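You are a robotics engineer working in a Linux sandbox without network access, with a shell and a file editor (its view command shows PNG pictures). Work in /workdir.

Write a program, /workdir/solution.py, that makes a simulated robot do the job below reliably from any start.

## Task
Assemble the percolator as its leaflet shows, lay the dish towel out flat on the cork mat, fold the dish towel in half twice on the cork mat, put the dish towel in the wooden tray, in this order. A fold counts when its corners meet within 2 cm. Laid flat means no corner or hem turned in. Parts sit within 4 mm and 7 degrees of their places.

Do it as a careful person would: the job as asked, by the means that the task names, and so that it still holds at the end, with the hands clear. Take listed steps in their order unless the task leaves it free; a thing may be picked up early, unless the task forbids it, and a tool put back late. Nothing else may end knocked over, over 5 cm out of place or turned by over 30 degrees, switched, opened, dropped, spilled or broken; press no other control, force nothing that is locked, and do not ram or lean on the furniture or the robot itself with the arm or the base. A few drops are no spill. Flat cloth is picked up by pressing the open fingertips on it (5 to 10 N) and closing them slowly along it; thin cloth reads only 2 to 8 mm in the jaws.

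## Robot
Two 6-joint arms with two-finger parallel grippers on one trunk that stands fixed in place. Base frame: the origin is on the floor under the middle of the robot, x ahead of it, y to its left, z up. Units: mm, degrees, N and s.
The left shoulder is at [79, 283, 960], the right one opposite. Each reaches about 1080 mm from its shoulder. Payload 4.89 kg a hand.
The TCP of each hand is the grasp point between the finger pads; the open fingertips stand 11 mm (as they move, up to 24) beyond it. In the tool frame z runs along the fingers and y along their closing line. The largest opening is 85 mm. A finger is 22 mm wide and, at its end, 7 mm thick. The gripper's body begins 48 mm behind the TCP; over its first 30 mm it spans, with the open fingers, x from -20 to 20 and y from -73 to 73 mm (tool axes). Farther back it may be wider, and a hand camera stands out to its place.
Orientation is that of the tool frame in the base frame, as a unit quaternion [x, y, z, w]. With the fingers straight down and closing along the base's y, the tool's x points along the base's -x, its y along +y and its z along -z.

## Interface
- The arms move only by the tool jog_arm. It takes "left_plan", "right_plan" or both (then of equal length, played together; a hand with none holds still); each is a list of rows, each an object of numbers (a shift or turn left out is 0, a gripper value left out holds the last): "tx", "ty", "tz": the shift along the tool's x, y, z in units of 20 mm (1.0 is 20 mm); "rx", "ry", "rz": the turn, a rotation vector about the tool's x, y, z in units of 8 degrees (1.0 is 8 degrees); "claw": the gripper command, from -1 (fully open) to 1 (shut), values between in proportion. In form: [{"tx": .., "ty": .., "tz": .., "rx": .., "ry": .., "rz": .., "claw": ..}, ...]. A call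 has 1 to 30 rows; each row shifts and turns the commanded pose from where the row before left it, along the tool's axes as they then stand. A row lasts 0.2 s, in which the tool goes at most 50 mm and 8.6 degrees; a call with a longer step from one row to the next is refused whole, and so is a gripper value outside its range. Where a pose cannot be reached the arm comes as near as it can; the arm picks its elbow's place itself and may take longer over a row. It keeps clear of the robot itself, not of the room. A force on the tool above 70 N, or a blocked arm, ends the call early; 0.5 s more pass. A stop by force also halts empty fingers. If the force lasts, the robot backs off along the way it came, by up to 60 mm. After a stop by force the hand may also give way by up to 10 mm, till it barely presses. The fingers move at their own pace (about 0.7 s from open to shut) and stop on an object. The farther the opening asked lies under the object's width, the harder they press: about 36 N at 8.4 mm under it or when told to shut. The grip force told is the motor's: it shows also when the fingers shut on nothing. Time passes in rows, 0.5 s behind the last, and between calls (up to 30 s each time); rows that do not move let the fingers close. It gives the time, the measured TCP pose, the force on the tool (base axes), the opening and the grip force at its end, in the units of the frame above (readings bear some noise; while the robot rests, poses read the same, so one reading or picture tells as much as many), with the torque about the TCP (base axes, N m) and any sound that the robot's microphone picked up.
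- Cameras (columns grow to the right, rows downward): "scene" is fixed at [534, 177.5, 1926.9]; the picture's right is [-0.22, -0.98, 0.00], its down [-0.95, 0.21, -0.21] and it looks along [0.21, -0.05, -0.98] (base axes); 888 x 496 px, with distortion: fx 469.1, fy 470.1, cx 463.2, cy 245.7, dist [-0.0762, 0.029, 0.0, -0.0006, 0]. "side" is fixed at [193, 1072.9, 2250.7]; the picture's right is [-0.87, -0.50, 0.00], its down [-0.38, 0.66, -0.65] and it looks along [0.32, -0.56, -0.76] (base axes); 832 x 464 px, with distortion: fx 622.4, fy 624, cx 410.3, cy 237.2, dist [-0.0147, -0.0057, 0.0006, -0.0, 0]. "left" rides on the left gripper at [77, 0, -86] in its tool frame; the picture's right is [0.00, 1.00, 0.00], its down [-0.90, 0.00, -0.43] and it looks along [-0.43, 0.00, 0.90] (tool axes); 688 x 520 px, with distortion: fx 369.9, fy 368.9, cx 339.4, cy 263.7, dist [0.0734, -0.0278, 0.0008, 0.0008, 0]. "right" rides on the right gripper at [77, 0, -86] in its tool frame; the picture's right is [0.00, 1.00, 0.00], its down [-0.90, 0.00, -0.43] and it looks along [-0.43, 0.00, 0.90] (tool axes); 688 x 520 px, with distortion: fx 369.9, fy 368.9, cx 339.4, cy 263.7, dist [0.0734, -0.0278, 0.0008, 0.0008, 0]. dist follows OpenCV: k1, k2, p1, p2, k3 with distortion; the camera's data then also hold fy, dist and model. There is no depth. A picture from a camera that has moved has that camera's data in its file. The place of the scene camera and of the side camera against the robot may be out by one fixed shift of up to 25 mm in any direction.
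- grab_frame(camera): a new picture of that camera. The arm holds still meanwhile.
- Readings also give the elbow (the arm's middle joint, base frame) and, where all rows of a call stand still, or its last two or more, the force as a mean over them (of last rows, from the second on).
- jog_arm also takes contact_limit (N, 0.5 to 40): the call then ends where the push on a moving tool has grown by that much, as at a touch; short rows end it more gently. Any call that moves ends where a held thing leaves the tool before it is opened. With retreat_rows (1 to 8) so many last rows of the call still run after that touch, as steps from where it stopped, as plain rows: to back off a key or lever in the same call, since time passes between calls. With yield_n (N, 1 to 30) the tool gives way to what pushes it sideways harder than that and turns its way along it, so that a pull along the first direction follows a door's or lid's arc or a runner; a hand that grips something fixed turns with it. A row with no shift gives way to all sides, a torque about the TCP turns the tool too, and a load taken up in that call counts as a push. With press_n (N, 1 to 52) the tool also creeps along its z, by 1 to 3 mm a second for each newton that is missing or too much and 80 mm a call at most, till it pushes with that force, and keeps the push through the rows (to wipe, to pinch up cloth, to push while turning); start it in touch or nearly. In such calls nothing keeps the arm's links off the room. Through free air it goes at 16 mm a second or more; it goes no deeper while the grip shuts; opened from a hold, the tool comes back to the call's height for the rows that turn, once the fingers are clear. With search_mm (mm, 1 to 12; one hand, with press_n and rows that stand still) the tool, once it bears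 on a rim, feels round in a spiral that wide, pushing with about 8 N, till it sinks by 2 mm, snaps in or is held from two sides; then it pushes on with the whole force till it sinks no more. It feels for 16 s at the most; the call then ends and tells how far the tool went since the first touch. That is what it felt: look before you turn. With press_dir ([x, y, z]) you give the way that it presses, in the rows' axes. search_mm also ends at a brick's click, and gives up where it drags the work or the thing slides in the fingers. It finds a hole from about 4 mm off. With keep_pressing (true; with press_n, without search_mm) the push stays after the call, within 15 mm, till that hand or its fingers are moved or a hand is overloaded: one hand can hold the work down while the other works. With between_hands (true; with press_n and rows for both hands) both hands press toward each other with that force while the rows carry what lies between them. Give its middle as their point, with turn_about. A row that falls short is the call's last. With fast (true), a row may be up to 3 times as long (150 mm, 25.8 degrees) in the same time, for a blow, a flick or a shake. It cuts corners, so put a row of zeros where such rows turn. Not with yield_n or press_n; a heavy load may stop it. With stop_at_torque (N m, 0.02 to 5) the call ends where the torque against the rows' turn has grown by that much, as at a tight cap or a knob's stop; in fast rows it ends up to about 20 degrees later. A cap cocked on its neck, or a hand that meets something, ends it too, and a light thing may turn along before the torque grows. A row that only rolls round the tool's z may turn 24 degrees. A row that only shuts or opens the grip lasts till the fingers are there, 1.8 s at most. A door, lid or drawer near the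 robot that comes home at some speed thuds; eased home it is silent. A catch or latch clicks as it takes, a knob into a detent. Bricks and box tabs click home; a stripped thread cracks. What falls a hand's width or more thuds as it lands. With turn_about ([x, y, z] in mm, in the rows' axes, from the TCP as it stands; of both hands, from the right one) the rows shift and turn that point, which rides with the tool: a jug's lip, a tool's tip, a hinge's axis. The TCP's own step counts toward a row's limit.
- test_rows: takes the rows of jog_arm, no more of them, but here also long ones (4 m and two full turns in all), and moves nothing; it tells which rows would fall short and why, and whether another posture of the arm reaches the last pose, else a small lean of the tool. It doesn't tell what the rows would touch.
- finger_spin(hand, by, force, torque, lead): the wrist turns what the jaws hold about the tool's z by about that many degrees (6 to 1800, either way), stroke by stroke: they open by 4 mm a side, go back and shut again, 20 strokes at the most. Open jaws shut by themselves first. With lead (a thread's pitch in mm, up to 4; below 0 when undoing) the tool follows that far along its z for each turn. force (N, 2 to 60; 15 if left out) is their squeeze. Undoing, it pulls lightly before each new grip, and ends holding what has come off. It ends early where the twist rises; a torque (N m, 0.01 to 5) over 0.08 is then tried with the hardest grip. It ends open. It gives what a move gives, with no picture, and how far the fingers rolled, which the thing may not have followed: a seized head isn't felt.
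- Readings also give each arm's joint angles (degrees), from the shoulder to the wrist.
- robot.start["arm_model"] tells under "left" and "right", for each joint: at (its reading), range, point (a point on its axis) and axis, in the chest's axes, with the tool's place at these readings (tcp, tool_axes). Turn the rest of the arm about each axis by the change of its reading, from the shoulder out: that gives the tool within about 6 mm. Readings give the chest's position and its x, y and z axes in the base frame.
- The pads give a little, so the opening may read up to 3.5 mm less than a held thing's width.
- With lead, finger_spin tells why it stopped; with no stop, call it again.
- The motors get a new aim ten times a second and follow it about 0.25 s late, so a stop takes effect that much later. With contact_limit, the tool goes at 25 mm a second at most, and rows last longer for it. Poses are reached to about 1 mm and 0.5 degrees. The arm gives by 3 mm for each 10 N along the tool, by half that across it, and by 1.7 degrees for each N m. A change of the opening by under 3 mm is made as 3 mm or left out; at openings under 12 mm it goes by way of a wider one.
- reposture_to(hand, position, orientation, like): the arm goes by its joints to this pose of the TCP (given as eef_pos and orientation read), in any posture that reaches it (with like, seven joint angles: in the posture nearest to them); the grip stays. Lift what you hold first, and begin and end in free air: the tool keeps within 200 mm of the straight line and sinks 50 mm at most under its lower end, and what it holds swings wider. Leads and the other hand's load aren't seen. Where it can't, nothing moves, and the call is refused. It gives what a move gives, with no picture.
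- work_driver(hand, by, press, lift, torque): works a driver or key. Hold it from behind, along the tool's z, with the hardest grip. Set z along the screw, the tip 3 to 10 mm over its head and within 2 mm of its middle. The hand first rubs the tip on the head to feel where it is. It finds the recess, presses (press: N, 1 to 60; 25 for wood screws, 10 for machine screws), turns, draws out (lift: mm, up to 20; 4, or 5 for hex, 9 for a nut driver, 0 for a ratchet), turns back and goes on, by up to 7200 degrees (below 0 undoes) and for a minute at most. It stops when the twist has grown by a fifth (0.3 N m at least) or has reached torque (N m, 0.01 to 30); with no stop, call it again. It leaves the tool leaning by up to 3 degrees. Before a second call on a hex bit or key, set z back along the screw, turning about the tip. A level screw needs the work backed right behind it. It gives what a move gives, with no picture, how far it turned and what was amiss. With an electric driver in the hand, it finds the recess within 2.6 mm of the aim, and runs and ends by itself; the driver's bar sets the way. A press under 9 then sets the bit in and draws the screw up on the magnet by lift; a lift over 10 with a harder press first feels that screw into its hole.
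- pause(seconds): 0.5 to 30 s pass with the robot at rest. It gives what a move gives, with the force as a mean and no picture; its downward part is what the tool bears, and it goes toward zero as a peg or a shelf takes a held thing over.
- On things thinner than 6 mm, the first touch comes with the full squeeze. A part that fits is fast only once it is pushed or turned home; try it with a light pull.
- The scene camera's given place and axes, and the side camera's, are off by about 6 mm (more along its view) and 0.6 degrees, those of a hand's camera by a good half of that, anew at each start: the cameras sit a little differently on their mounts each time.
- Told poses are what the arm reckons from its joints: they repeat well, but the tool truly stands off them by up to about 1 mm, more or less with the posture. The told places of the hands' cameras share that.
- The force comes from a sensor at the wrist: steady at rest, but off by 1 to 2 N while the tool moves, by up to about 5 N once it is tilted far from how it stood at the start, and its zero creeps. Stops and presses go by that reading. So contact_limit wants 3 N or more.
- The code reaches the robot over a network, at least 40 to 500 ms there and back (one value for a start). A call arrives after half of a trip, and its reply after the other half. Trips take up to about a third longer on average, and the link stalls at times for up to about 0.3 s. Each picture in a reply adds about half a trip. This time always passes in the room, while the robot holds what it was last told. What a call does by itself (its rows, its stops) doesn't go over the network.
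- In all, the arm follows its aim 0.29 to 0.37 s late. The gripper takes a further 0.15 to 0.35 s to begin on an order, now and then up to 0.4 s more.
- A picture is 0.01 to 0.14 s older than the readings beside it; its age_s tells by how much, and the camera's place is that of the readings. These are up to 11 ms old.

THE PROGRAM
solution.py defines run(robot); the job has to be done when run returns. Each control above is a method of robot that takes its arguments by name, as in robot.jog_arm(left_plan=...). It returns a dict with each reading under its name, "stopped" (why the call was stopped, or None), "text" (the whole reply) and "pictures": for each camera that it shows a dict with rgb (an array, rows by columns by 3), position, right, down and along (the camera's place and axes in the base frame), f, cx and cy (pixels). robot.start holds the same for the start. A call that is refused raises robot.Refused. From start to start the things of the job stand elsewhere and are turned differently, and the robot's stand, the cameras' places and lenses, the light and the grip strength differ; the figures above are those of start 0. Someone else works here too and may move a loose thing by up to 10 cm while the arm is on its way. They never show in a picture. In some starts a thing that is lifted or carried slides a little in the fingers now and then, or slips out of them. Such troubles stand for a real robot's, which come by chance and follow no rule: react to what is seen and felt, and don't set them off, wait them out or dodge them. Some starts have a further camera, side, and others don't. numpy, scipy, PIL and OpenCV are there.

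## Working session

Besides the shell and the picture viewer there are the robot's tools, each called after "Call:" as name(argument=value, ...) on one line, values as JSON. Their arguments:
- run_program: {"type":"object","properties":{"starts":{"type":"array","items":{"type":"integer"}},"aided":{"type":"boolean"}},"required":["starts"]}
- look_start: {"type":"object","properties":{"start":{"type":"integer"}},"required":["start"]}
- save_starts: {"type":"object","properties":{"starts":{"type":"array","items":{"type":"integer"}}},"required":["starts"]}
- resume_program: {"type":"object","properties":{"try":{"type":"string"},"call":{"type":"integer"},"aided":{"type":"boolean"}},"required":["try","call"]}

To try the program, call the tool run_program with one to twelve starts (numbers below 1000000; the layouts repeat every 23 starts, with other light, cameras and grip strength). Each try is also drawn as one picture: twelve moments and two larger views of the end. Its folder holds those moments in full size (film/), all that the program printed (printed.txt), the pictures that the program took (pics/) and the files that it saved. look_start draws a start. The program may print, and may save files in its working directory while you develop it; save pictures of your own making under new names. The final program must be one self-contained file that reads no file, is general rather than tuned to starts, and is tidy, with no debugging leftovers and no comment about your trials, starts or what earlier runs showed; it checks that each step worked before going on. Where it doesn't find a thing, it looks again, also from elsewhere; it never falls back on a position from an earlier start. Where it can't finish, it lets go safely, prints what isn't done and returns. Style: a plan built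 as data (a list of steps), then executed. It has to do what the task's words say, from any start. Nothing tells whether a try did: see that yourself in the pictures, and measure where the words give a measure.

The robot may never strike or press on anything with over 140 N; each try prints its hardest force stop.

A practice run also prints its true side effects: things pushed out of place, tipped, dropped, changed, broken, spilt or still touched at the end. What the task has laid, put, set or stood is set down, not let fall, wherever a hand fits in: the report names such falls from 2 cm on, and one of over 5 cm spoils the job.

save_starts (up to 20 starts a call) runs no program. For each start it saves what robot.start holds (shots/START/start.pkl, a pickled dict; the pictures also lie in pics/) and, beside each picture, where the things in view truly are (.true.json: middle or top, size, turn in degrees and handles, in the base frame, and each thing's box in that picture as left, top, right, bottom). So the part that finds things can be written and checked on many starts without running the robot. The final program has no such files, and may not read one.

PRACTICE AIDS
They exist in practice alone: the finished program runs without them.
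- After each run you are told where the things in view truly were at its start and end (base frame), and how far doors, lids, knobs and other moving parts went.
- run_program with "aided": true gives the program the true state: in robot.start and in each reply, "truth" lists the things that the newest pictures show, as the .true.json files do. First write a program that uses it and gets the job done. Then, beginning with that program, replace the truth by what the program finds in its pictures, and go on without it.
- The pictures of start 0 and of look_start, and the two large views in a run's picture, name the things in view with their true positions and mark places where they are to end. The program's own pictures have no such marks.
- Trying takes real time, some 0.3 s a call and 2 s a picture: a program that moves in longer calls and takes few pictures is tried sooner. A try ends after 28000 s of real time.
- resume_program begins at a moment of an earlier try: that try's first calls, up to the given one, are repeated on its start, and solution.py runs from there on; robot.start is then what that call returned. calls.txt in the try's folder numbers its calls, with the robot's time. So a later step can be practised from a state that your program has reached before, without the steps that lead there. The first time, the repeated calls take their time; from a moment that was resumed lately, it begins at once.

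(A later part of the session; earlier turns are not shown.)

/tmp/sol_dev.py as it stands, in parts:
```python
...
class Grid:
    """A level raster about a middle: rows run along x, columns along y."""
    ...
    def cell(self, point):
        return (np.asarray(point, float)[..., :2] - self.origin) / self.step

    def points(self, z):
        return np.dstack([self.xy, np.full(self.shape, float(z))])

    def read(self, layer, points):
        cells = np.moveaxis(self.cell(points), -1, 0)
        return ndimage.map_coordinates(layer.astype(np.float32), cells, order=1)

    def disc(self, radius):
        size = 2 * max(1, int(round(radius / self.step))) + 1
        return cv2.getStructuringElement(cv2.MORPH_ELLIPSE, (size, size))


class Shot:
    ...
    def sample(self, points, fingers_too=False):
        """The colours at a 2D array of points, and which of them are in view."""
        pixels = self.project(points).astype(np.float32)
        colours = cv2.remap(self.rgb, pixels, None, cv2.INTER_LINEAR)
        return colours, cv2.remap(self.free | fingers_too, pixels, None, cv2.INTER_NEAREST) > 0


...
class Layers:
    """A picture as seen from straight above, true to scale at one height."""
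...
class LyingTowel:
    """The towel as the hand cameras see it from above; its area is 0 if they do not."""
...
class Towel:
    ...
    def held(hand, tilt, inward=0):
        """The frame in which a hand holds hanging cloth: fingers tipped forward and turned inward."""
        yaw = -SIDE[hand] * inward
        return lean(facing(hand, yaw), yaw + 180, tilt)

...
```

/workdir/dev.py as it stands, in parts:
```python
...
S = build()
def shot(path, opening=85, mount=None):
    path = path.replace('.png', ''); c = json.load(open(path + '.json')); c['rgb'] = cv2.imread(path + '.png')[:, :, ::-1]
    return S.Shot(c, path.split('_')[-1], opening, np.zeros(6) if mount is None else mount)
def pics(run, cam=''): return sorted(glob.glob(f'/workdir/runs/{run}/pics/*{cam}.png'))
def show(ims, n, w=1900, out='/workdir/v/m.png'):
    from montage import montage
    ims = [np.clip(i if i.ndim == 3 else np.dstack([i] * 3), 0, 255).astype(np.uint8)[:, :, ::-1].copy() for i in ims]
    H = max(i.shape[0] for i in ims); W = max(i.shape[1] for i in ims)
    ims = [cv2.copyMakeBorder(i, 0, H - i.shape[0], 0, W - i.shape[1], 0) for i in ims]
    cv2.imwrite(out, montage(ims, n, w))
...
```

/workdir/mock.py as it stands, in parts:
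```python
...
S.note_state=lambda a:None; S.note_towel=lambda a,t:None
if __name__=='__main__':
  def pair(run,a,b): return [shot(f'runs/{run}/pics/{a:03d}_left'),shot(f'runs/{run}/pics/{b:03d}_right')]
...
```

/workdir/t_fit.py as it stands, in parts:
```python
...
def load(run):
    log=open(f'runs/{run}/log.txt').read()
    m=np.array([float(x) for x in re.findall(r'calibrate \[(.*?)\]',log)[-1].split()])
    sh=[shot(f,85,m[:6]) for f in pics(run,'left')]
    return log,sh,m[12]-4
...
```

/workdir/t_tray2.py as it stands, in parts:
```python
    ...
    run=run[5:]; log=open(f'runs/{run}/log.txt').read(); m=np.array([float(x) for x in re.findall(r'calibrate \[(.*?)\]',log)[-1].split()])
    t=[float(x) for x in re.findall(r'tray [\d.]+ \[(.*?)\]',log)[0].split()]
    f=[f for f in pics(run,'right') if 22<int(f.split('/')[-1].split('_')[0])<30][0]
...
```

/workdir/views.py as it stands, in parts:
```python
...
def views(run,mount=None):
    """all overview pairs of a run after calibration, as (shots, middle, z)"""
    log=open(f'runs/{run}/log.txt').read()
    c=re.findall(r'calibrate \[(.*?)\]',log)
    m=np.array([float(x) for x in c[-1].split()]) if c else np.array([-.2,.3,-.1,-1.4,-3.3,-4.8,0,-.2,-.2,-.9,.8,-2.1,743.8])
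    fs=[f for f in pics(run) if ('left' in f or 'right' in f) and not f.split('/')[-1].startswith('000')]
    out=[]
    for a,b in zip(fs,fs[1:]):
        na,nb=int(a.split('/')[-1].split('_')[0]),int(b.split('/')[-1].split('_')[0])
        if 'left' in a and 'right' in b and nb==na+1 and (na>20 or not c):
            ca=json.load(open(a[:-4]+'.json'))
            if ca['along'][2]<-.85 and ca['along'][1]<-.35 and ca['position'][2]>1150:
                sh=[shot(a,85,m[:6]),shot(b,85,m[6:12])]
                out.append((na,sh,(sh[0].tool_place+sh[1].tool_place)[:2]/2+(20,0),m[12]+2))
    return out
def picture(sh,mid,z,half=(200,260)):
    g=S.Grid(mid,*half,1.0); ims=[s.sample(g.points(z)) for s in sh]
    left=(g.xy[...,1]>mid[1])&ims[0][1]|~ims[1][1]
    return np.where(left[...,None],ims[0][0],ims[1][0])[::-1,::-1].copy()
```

```bash
cd /workdir && cat > lg3.py <<'E'
import glob,re,sys
for d in sorted(glob.glob(f'runs/{sys.argv[1]}_start{sys.argv[2] if len(sys.argv)>2 else "*"}')):
    out=[]
    for l in open(d+'/log.txt'):
        l=l.rstrip()
        if l.startswith('STEP'):
            if re.match(r'STEP (fit|find).* 0$',l): continue
            out.append('\n #'+{'lay':'L','put':'S'}.get(l.split()[1],'F2' if 'again' in l else 'F1' if 'fold' in l else l[5:]))
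        elif l.startswith('  seen'):
            m=re.search(r'(\d+x\d+) stray ([\d.]+)/\d+ area ([\d.]+) blunt \[(.*?)\]',l); a=float(m[3])
            sides=re.search(r'sides \[(.*)\]',l); sides=[int(x) for x in sides[1].split(',')] if sides else [0]
            out.append('a%d'%(a*100) if float(m[2])>22 else '%s/s%d/b%d'%(m[1],float(m[2]),max(map(int,m[4].split())))+('(%d)'%max(sides) if max(sides)<60 else '(%d)'%max(sorted(sides)[:2]) if sorted(sides)[1]<60 else ''))
        elif l.startswith('TROUBLE'): out.append('!'+l[8:].replace('the ','').replace('towel','')[:34])
        elif l.startswith('  variant'): out.append('v'+l.split()[1])
        elif l.startswith('  offset') and len(l)<14: out.append('o'+l.split()[1])
        elif l.startswith('  smooth'): out.append('SM')
        elif 'left the tool' in l: out.append('SLIP')
        elif l.startswith(('END','EXC')): out.append(l[:8])
    print(d[9:],*out)
E
python3 lg3.py 038
```

```text
start100 !pump stem is no longer where it wa 
 #fit the pump stem 1 
 #L a19 v0 a89 411x296/s3/b4 
 #F1 300x206/s5/b4(16) 
 #F2 306x207/s9/b9(15) 207x151/s1/b4(15) 
 #S 211x147/s2/b5(15) o-12 209x151/s6/b5(19) END DONE 
 #L 231x160/s4/b8(19) !no two opposite corners were caugh 
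 #L 161x150/s14/b17 v0 338x285/s14/b11 !'s near hem does not lie open 
 #L END
start101 
 #L a18 v1 398x285/s14/b4 410x294/s5/b3 
 #F1 299x208/s3/b3(9) 
 #F2 306x208/s4/b7(11) 209x151/s2/b3(14) 
 #S 211x148/s2/b4(14) o12 211x151/s7/b9(14) END DONE 
 #L 237x175/s7/b15(14) v1 399x291/s11/b4 411x296/s3/b2 
 #F1 298x208/s2/b3(5) 
 #F2 END
start102 
 #L 237x99/s17/b26 v1 399x287/s19/b12 410x295/s3/b3 
 #F1 301x207/s2/b4(25) 
 #F2 307x208/s3/b6(25) 209x151/s2/b4(24) 
 #S 212x148/s2/b4(24) o26 209x149/s7/b9(22) END DONE 
 #L 235x176/s6/b11(22) v1 a46 !'s near hem does not lie open 
 #L a46 v1 a39 !'s near hem does not lie open 
 #L END
start103 
 #L a19 v0 a87 413x296/s3/b4 
 #F1 300x209/s2/b2(9) 
 #F2 306x209/s3/b7(10) 209x152/s2/b5(13) 
 #S 211x146/s2/b4(11) o12 209x147/s3/b5(14) END DONE 
 #L 236x176/s7/b11(14) v0 a42 !'s near hem does not lie open 
 #L a42 v0 SLIP !left hand has no cloth in its fing 
 #L END
start104 
 #L a17 v0 a48 !'s near hem does not lie open 
 #L a48 v1 a86 410x296/s4/b4 
 #F1 299x207/s2/b3(28) 
 #F2 306x208/s4/b7(28) 208x150/s2/b3(27) 
 #S 210x148/s2/b3(27) o26 209x137/s8/b8(25) ! does not lie folded inside tray 
 #L 233x163/s7/b10(25) v1 401x292/s12/b4 412x297/s4/b3 
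 #F1 END
start105 !spreader plate is no longer where  
 #fit the spreader plate 1 
 #L a22 v1 384x290/s19/b7 !right hand has no cloth in its fin 
 #L 407x278/s13/b6 !right hand has no cloth in its fin 
 #L 409x274/s13/b6 !right hand has no cloth in its fin 
 #L 410x272/s14/b6 !right hand has no cloth in its fin 
 #L 409x267/s16/b3 !right hand has no cloth in its fin 
 #L 408x265/s18/b8 !right hand has no cloth in its fin 
 #L a87 !right hand has no cloth in its fin 
 #L a84 v1 399x291/s11/b2 410x293/s5/b4 
 #F1 300x207/s2/b2(8) 
 #F2 305x208/s3/b7(9) 208x150/s2/b4(14) 
 #S 210x147/s2/b5(15) o26 207x143/s6/b7(15) END DONE 
 #L 235x173/s6/b10(15) v1 348x289/s16/b8 !'s near hem does not lie open 
 #L END
start106 !coffee basket is no longer where i 
 #fit the coffee basket 1 !coffee basket in fingers, or pot,  
 #fit the coffee basket 2 SLIP !coffee pot lid slipped out of fing 
 #fit the coffee pot lid 1 
 #L a17 v0 394x289/s15/b1 410x295/s4/b5 
 #F1 300x206/s2/b5(11) 
 #F2 307x207/s3/b6(12) 208x150/s2/b4(11) 
 #S 210x146/s2/b4(11) o12 208x149/s7/b9(14) END DONE 
 #L 233x176/s8/b12(14) !no two opposite corners were caugh 
 #L a21 v1 a92 409x294/s5/b5 
 #F1 END
start107 
 #L a14 v1 381x278/s21/b5 410x295/s4/b3 
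 #F1 300x209/s2/b5(11) 
 #F2 308x209/s4/b7(11) 209x152/s2/b5(16) 
 #S 211x148/s2/b4(16) o26 207x146/s11/b12(39) ! does not lie folded inside tray 
 #L 233x171/s9/b14(39) !no two opposite corners were caugh 
 #L a21 v0 a70 !'s near hem does not lie open 
 #L END
start108 
 #L a18 v0 a85 411x296/s3/b3 
 #F1 301x206/s2/b5(10) 
 #F2 307x207/s3/b7(12) 209x151/s2/b5(12) 
 #S 211x147/s2/b4(13) o26 208x149/s6/b7(15) END DONE 
 #L 233x175/s7/b8(15) v1 a52 !'s near hem does not lie open 
 #L a52 v1 a55 !'s near hem does not lie open 
 #L a55 v1 !no corner of a flap lies free 
 #L END
start109 
 #L a20 v1 a51 !'s near hem does not lie open 
 #L a51 v0 a46 !'s near hem does not lie open 
 #L a46 v0 a44 !'s near hem does not lie open 
 #L a44 v1 !no corner of a flap lies free 
 #L a43 v0 385x284/s18/b2 407x294/s7/b11 SM SM 400x282/s8/b14 !'s near hem does not lie open 
 #L END
```

```bash
cd /workdir && for s in 102 104; do sed -n '/STEP fold the dish towel in half 0/,/STEP fold the dish towel in half again/p' runs/038_start$s/log.txt | grep TOWEL | head -4| cut -c1-110; done; cat > tv2.py <<'E'
from views import *
import sys
# tv2.py cols half_x half_y run:i,j,k ...
ims=[]; half=(int(sys.argv[2]),int(sys.argv[3]))
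for a in sys.argv[4:]:
    run,idx=a.split(':'); V=views(run)
    V=[v for v in V if v[0]>60] if len(V) and 'fit' in open(f'runs/{run}/log.txt').read() else V
    for i in (range(len(V)) if idx=='' else map(int,idx.split(','))):
        n,sh,mid,z=V[i]; seen=S.LyingTowel(sh,mid,z); im=picture(sh,seen.middle,z,half)
        cv2.putText(im,f'{run[9:]} {i}:{n}',(5,18),0,.6,(255,255,0),2); ims.append(im)
show(ims,int(sys.argv[1]),1700)
E
python3 tv2.py 4 175 225 038_start102:1,2,3,5 038_start104:3,4,5,7
```

```text
TOWEL held [[619,-242,745],[913,-248,753],[930,130,745],[635,137,745]] 0.91 760.0 spread 485
TOWEL held [[621,79,759],[905,67,765],[920,109,768],[628,104,765]] 0.07 970.0 spread 301
TOWEL laid [[613,51,745],[895,42,745],[914,58,745],[621,54,746]] 0.51 763.0 spread 301
TOWEL view [[613,51,745],[895,42,745],[914,58,745],[621,54,746]] 0.52 757.0 spread 301
TOWEL held [[621,-253,745],[910,-246,759],[914,130,752],[622,124,745]] 0.92 760.0 spread 482
TOWEL held [[622,88,762],[902,68,766],[921,107,769],[631,93,771]] 0.08 970.0 spread 300
TOWEL laid [[618,54,745],[895,41,745],[916,57,756],[625,54,747]] 0.51 761.0 spread 298
TOWEL view [[619,54,745],[896,40,745],[916,57,756],[625,53,747]] 0.52 756.0 spread 297
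```

View /workdir/v/m.png

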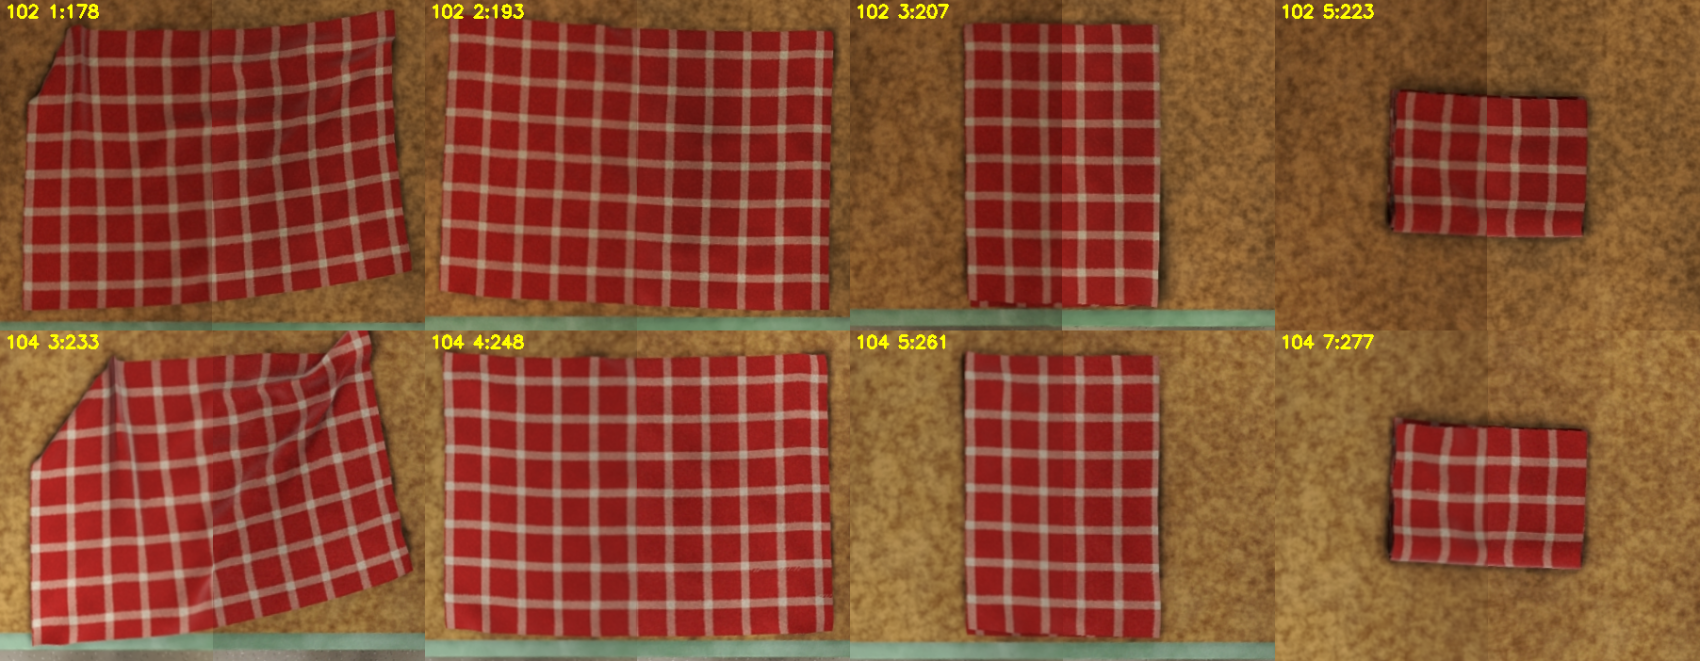

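```bash
cd /workdir && python3 tv2.py 5 215 235 038_start105:1,2,3,7 038_start100:11 038_start109:5,6,7,8 038_start107:10; grep -E "TOWEL|TROUBLE" runs/038_start105/log.txt | sed -n '14,21p' | cut -c1-100; grep -A22 "smooth" runs/038_start109/log.txt | grep -v "slide r" | cut -c1-130 | head -12
```

```text
TOWEL held [[908,-246,769],[670,-256,745],[634,155,745],[925,121,745]] 0.87 790.0 spread 486
TOWEL laid [[908,-246,769],[670,-256,745],[634,155,745],[925,121,745]] 0.87 790.0 spread 486
TOWEL view [[928,-237,745],[669,-257,745],[633,155,746],[923,133,745]] 0.89 773.0 spread 491
TOWEL slid [[854,-270,745],[574,-254,719],[575,154,730],[862,138,745]] 0.95 752.0 spread 508
TOWEL held [[853,-270,745],[575,-253,718],[569,145,747],[862,138,745]] 0.95 752.0 spread 503
TROUBLE the right hand has no cloth in its fingers
TOWEL view [[853,-270,745],[575,-253,718],[571,150,733],[862,137,745]] 0.95 752.0 spread 506
TOWEL slid [[849,-272,745],[576,-254,712],[574,154,734],[861,136,745]] 0.92 752.0 spread 507
  smooth [ 933.6 -162.2] 10.685129146019142 -43.47030639259228
  smooth [637.6 225. ] 10.059857802801718 136.52969360740772
 . overview r3083 t723  l[758,159,1090] w85.2 r[760,-97,1091] w84.8
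TOWEL view [[912,237,747],[638,215,755],[655,-171,745],[937,-153,760]] 0.92 760.0 spread 482
  seen [785.  31.] b-86 400x282 stray 8.6/11 area 0.93 blunt [12  1 14  1] True sides [275, 387, 283, 391, 482, 474]
  near hem (0.0, [(array([ 656.1, -170.5]), 92), (array([ 946.1, -154.5]), 115)])
TROUBLE the towel's near hem does not lie open
 . grip r3090 t725  l[758,159,1090] w45.2 r[759,-97,1091] w44.8
STEP lay the dish towel out flat on the cork mat 5
ENDTraceback (most recent call last):
  File "/workdir/tv2.py", line 9, in <module>
    n,sh,mid,z=V[i]; seen=S.LyingTowel(sh,mid,z); im=picture(sh,seen.middle,z,half)
               ~^^^
IndexError: list index out of range
```

View /workdir/v/m.png

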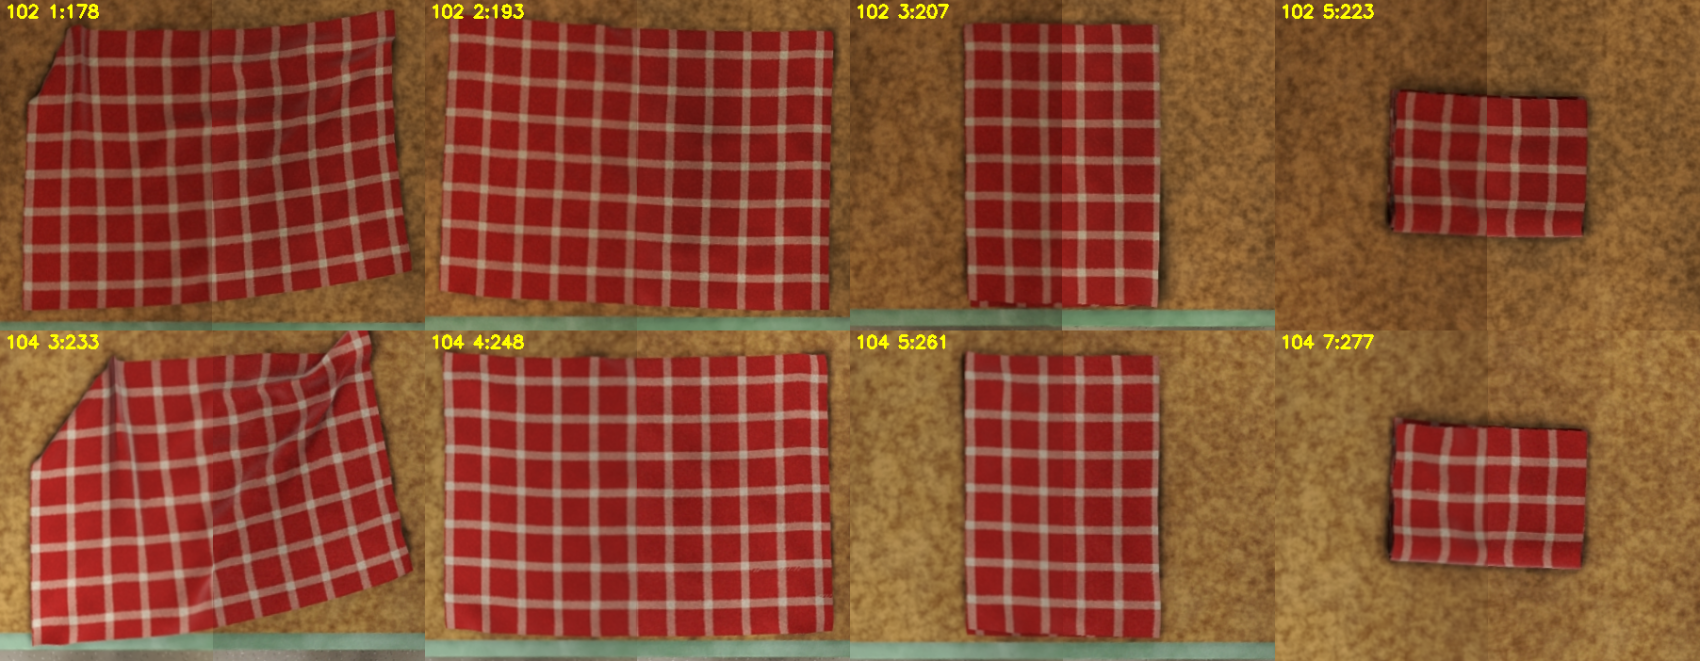

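```bash
cd /workdir && sed -i 's/n,sh,mid,z=V\[i\]/n,sh,mid,z=V[min(i,len(V)-1)]/' tv2.py && python3 tv2.py 5 215 235 038_start105:1,2,7 038_start100:-1 038_start107:-1 038_start109:-4,-3,-2,-1 038_start105:-1; grep -B12 "smooth \[ 933" runs/038_start109/log.txt | grep TOWEL | cut -c1-130
```

```text
TOWEL held [[573,249,749],[833,218,745],[861,-158,754],[585,-137,743]] 0.94 754.0 spread 499
TOWEL hung [[550,238,1077],[527,212,807],[557,-172,785],[553,-150,1065]] 0.14 1079.0 spread 503
TOWEL held [[907,237,769],[656,214,762],[640,-177,745],[907,-148,756]] 0.94 771.0 spread 493
TOWEL laid [[907,237,769],[656,214,762],[640,-177,745],[907,-148,756]] 0.94 771.0 spread 493
TOWEL view [[929,236,745],[657,214,762],[640,-177,745],[921,-148,759]] 0.97 762.0 spread 504
```

View /workdir/v/m.png

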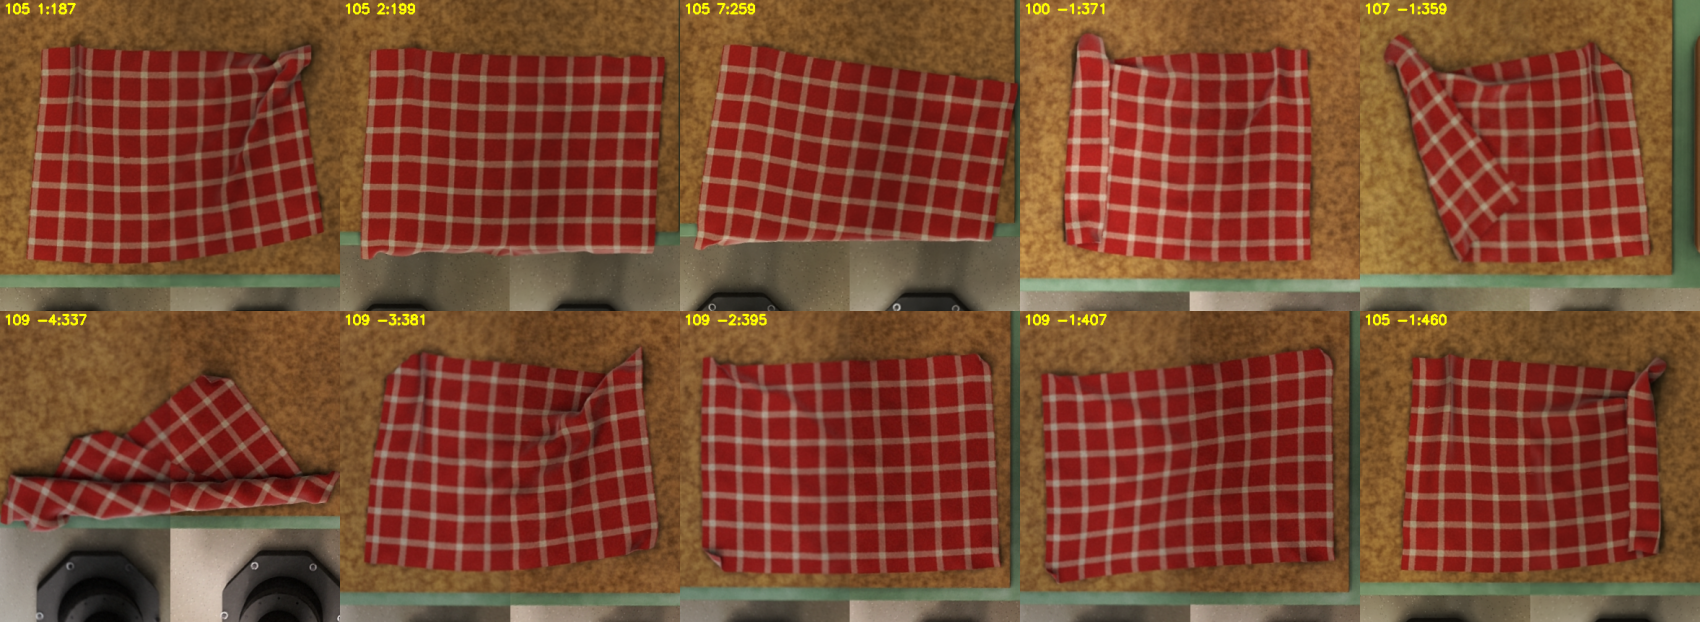

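```bash
cd /workdir && cat > t_fl3.py <<'E'
from views import *
import ast,sys
def attempts(run):
    L=open(f'runs/{run}/log.txt').read().split('\n'); m=np.array([float(x) for x in re.findall(r'calibrate \[(.*?)\]','\n'.join(L))[-1].split()])
    fs=[f for f in pics(run) if 'left' in f or 'right' in f]; Z=[json.load(open(f[:-4]+'.json'))['position'] for f in fs]
    P=[fs[k+2] for k in range(len(fs)-2) if 'left' in fs[k] and 'right' in fs[k+1] and Z[k][2]<850 and Z[k+1][2]<850 and Z[k][0]<700]
    for f,i in zip(P,[i for i,l in enumerate(L) if l.startswith('  flap')]):
        hand=L[i].split()[1]; rest=L[i+1:i+25]; pin=[l for l in rest[:8] if '. pinch' in l]
        w=place=None
        if pin: g=re.search(hand[0]+r'(\[[-\d,]+\]) w([\d.]+)',pin[-1]); place,w=ast.literal_eval(g[1]),float(g[2])
        res=next((re.search(r'(\d+x\d+).*area ([\d.]+)',l) for l in rest if l.startswith('  seen')),None)
        C=np.array(ast.literal_eval(L[i-1].split()[2]))
        yield dict(run=run,f=f,shot=shot(f,35,m[:6] if hand=='left' else m[6:12]),hand=hand,place=place,w=w,area=float(res[2]) if res and pin else 0,C=C,z=m[12]+2,size=res and res[1])
if __name__=='__main__':
    ims=[]; good=[]
    for run in sorted(glob.glob(f'runs/{sys.argv[1]}_*')):
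        for a in attempts(run[5:]):
            if a['area']>.8: good.append(a['w']); continue
            if a['area']>.65 or not a['w']: continue
            mid=np.array([780,a['C'][:,1].mean()]); g=S.Grid(mid,160,270,1.0); im,ok=a['shot'].sample(g.points(a['z'])); im=np.ascontiguousarray(im*(.4+.6*ok[...,None]))
            cv2.circle(im,tuple(g.cell(a['place'])[::-1].astype(int)),21,(0,255,255),2)
            for c in a['C']: cv2.circle(im,tuple(g.cell(c)[::-1].astype(int)),4,(0,0,255),-1)
            im=im[::-1,::-1].copy(); cv2.putText(im,f"{run[14:]} {a['hand']} w{a['w']} a{a['area']}",(5,20),0,.7,(255,255,0),2); ims.append(im)
    print('good w',good); show(ims,3,1500)
E
python3 t_fl3.py 038; grep -A3 -m1 "near hem (0.9" runs/038_start105/log.txt | cut -c1-140; grep -A5 -m1 "near hem (0.[6-8]" runs/038_start105/log.txt | cut -c1-140
```

```text
good w [4.0, 4.5, 5.6, 4.4, 2.9, 3.1, 3.7, 3.7, 2.2, 4.4, 2.9, 2.5, 3.3, 4.0, 7.2]
```

View /workdir/v/m.png

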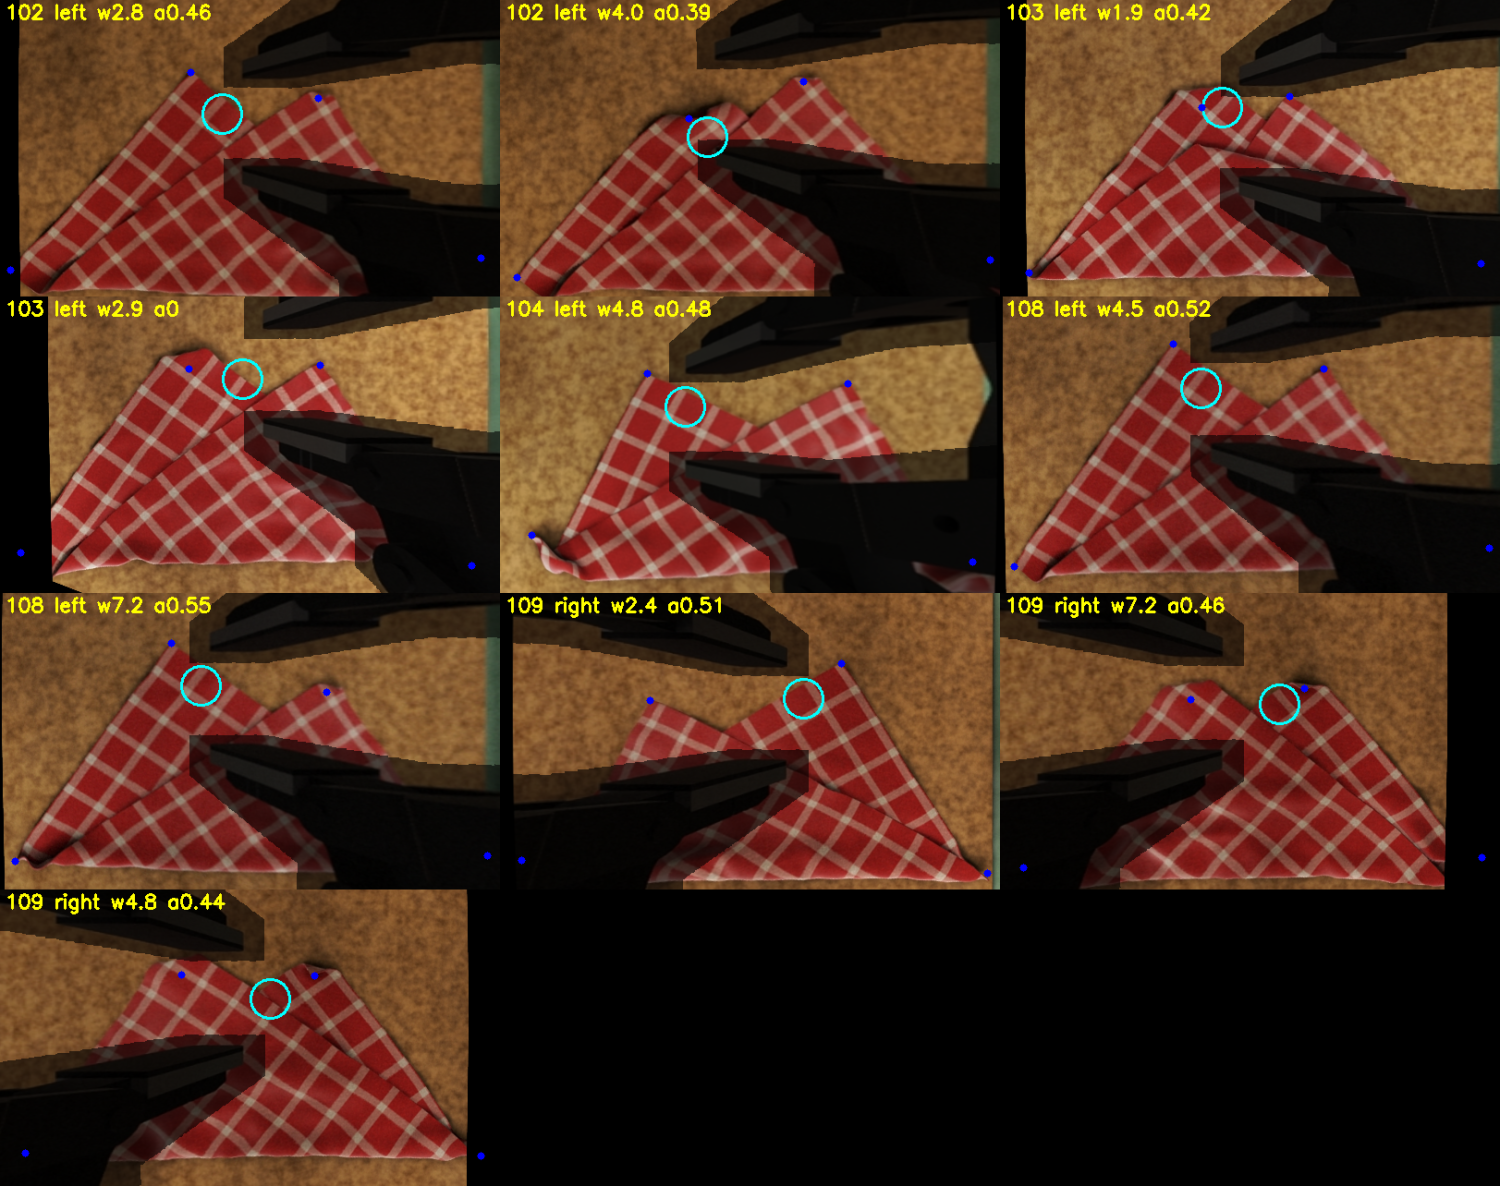

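```bash
cd /workdir && grep -B3 -A6 -m1 "near hem (.*0\.[6-9]\|near hem (.*1\.0" runs/038_start105/log.txt | cut -c1-150
```

```text
 . overview r1026 t289  l[755,73,1090] w85.1 r[754,-185,1090] w85.1
TOWEL view [[928,-237,745],[669,-257,745],[633,155,746],[923,133,745]] 0.89 773.0 spread 491
  seen [776. -47.] b-90 384x290 stray 19.8/27 area 0.90 blunt [7 2 2 1] True sides [260, 414, 291, 370, 491, 465]
  near hem (np.float32(0.87), [(array([634.6, 154.1]), 94), (array([ 670.6, -255.9]), 102)])
 . slide r1034 t292  l[666,141,802] w0.0 r[703,-236,803] w0.0
 . slide r1037 t293  l[667,141,773] w0.0 r[703,-236,772] w0.0
 . slide r1056 t296  l[605,140,769] w0.0 r[603,-242,768] w0.0
 . slide r1060 t298  l[604,140,826] w0.0 r[604,-242,826] w0.0
TOWEL slid [[854,-270,745],[574,-254,719],[575,154,730],[862,138,745]] 0.95 752.0 spread 508
 . grip_faces r1066 t301  l[565,139,748] w64.4 r[566,-242,752] w63.6
```

```bash
cd /workdir && cat > t_fl4.py <<'E'
from t_fl3 import *
out=[]
for run in sorted(glob.glob('runs/03[78]_*')):
    for a in attempts(run[5:]):
        if not a['w']: continue
        C=a['C']; held=C[[C[:,1].argmin(),C[:,1].argmax()]]; g=S.Grid(held.mean(axis=0)[:2]+(85,0),40,70,1.5); v=S.Layers(a['shot'],g,a['z'])
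        sl=S.ndimage.gaussian_filter(v.red,1.2,order=(1,0))+1j*S.ndimage.gaussian_filter(v.red,1.2,order=(0,1)); ok=cv2.erode(v.seen.astype(np.uint8),g.disc(5))>0
        w=(abs(sl)**2*np.exp(4j*np.angle(sl)))[ok].sum(); b=np.degrees(np.angle(w))/4%90
        out.append((('left' if b>45 else 'right')==a['hand'],a['area'],round(b)))
print('top',[o[1:] for o in out if o[0]]); print('under',[o[1:] for o in out if not o[0]])
E
python3 t_fl4.py | sed 's/, /,/g'; grep -h taut runs/038_*/log.txt | grep -v TOWEL | cut -c1-18 | tr '\n' ' '; echo; for s in 100 107 103 106; do sed -n '/STEP put/,/END\|TROUBLE/p' runs/038_start$s/log.txt | grep -E "TOWEL (slid|held|level|view)" | sed -n '3p;4p;5p;7p;9p' | cut -c7-78; echo; done
```

```text
top [(0.93,35),(0.69,37),(0.91,27),(0.94,37),(0.89,34),(0.79,35),(0.93,60),(0.95,32),(0.93,62),(0.87,58),(0.48,50),(0.86,61),(0.96,36),(0.9,51),(0.95,57),(0.82,51),(0.93,56),(0.92,35),(0.86,42),(0.7,40),(0.85,61),(0.88,58)]
under [(0.46,9),(0.46,38),(0.39,45),(0.42,40),(0,39),(0.52,38),(0.55,34),(0.51,58),(0.46,49),(0.44,54)]
  taut False 498 [   taut False 511 [   taut False 497 [   taut False 489 [   taut False 495 [   taut False 490 [   taut False 487 [   taut False 510 [   taut False 494 [   taut False 497 [   taut False 473 [   taut False 503 [   taut False 500 [   taut False 495 [   taut False 485 [   taut False 483 [   taut False 467 [ 
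slid [[576,-172,740],[572,-163,751],[575,-166,755],[579,-166,735]] 0.26 
held [[574,-172,743],[572,-163,752],[575,-165,756],[575,-165,736]] 0.25 
held [[714,-167,1006],[737,-164,1014],[741,-167,1017],[698,-142,995]] 0.
level [[688,-400,781],[700,-400,798],[703,-405,806],[685,-375,766]] 0.24
view [[683,-408,753],[689,-403,760],[691,-404,763],[682,-401,747]] 0.26 

slid [[578,181,733],[574,166,741],[575,182,738],[574,176,737]] 0.27 761.
held [[575,180,737],[573,165,750],[573,182,743],[573,175,742]] 0.26 761.
held [[723,179,1006],[736,165,1018],[731,183,1014],[730,176,1013]] 0.08 
level [[688,-370,787],[702,-374,811],[701,-357,803],[700,-364,803]] 0.24
view [[673,-392,747],[690,-372,760],[689,-357,754],[683,-366,758]] 0.26 

slid [[577,176,747],[580,168,735],[577,172,735],[578,175,740]] 0.27 760.
held [[574,173,752],[577,167,734],[573,172,738],[575,175,743]] 0.26 760.
held [[742,175,1019],[700,129,986],[697,144,994],[703,158,999]] 0.07 102
level [[703,-362,802],[696,-405,761],[687,-386,770],[692,-376,773]] 0.24
view [[692,-359,754],[684,-368,747],[682,-362,748],[690,-358,751]] 0.25 

slid [[578,171,745],[578,172,730],[576,179,733],[574,170,739]] 0.25 759.
held [[575,171,748],[573,171,737],[572,179,738],[571,169,746]] 0.25 759.
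held [[734,171,1011],[698,128,987],[721,176,1014],[731,170,1016]] 0.08 1
level [[703,-415,799],[689,-440,767],[685,-420,781],[696,-417,797]] 0.24
view [[691,-414,754],[680,-415,747],[681,-407,748],[686,-413,753]] 0.26 
```

```bash
cd /workdir && cat > t_st.py <<'E'
from views import *
import sys,ast
ims=[]
for run in sorted(glob.glob(f'runs/{sys.argv[1]}_*')):
    run=run[5:]; log=open(f'runs/{run}/log.txt').read(); m=np.array([float(x) for x in re.findall(r'calibrate \[(.*?)\]',log)[-1].split()])
    t=np.array([float(x) for x in re.findall(r'tray [\d.]+ \[(.*?)\]',log)[0].split()]); O=re.findall(r'  offset (-?\d+)\n',log)
    Cs=re.findall(r'TOWEL level.*?TOWEL view (\[\[.*?\]\])',log,re.S)
    fs=[f for f in pics(run,'right') if np.linalg.norm(np.array(json.load(open(f[:-4]+'.json'))['position'])-[t[0]-10,t[1]-57,1146])<8]
    for f,o,C in zip(fs,O+['']*9,Cs):
        g=S.Grid(t,140,110,.75); im=np.ascontiguousarray(shot(f,85,m[6:12]).sample(g.points(753))[0])*1.3
        for c in ast.literal_eval(C): cv2.circle(im,tuple(g.cell(c)[::-1].astype(int)),2,(0,255,255),-1)
        im=im[::-1,::-1].copy(); cv2.putText(im,f'{run[9:]} o{o}',(5,20),0,.7,(255,255,0),2); ims.append(im)
show(ims,int(sys.argv[2]),1500); print(len(ims))
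E
python3 t_st.py 038 5
```

```text
9
```

```bash
cd /workdir; ls; ls p; wc -l p/*.py; ls -la v/m.png
```

```text
dev.py
dev_run_towel.py
ed.py
lg.sh
lg2.sh
lg3.py
lr.sh
mk.sh
mock.py
mock2.py
mock3.py
mont_runs.py
montage.py
mp.py
ov.py
p
p_v17
p_v35
p_v37
pdev.py
pics
pl.sh
queue.txt
runs
shots
show_truth.py
solution.py
src
start0
sumlog.py
t_c3.py
t_c4.py
t_c5.py
t_corner.py
t_dbg.py
t_diag.py
t_diag2.py
t_fit.py
t_fl3.py
t_fl4.py
t_flap.py
t_flap2.py
t_flat.py
t_hem.py
t_low.py
t_low2.py
t_part.py
t_st.py
t_tip.py
t_tray.py
t_tray2.py
t_zoom.py
tools.py
tv.py
tv2.py
v
views.py
x
00_head.py
01_note.py
10_shot.py
20_towel_sight.py
25_part_sight.py
30_arms.py
40_table.py
45_percolator.py
50_towel.py
60_plan.py
   75 p/00_head.py
   48 p/01_note.py
  246 p/10_shot.py
  201 p/20_towel_sight.py
   41 p/25_part_sight.py
  160 p/30_arms.py
   84 p/40_table.py
  230 p/45_percolator.py
  501 p/50_towel.py
   60 p/60_plan.py
 1646 total
-rw-r--r-- 1 agent agent 1480247 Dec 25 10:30 v/m.png
```

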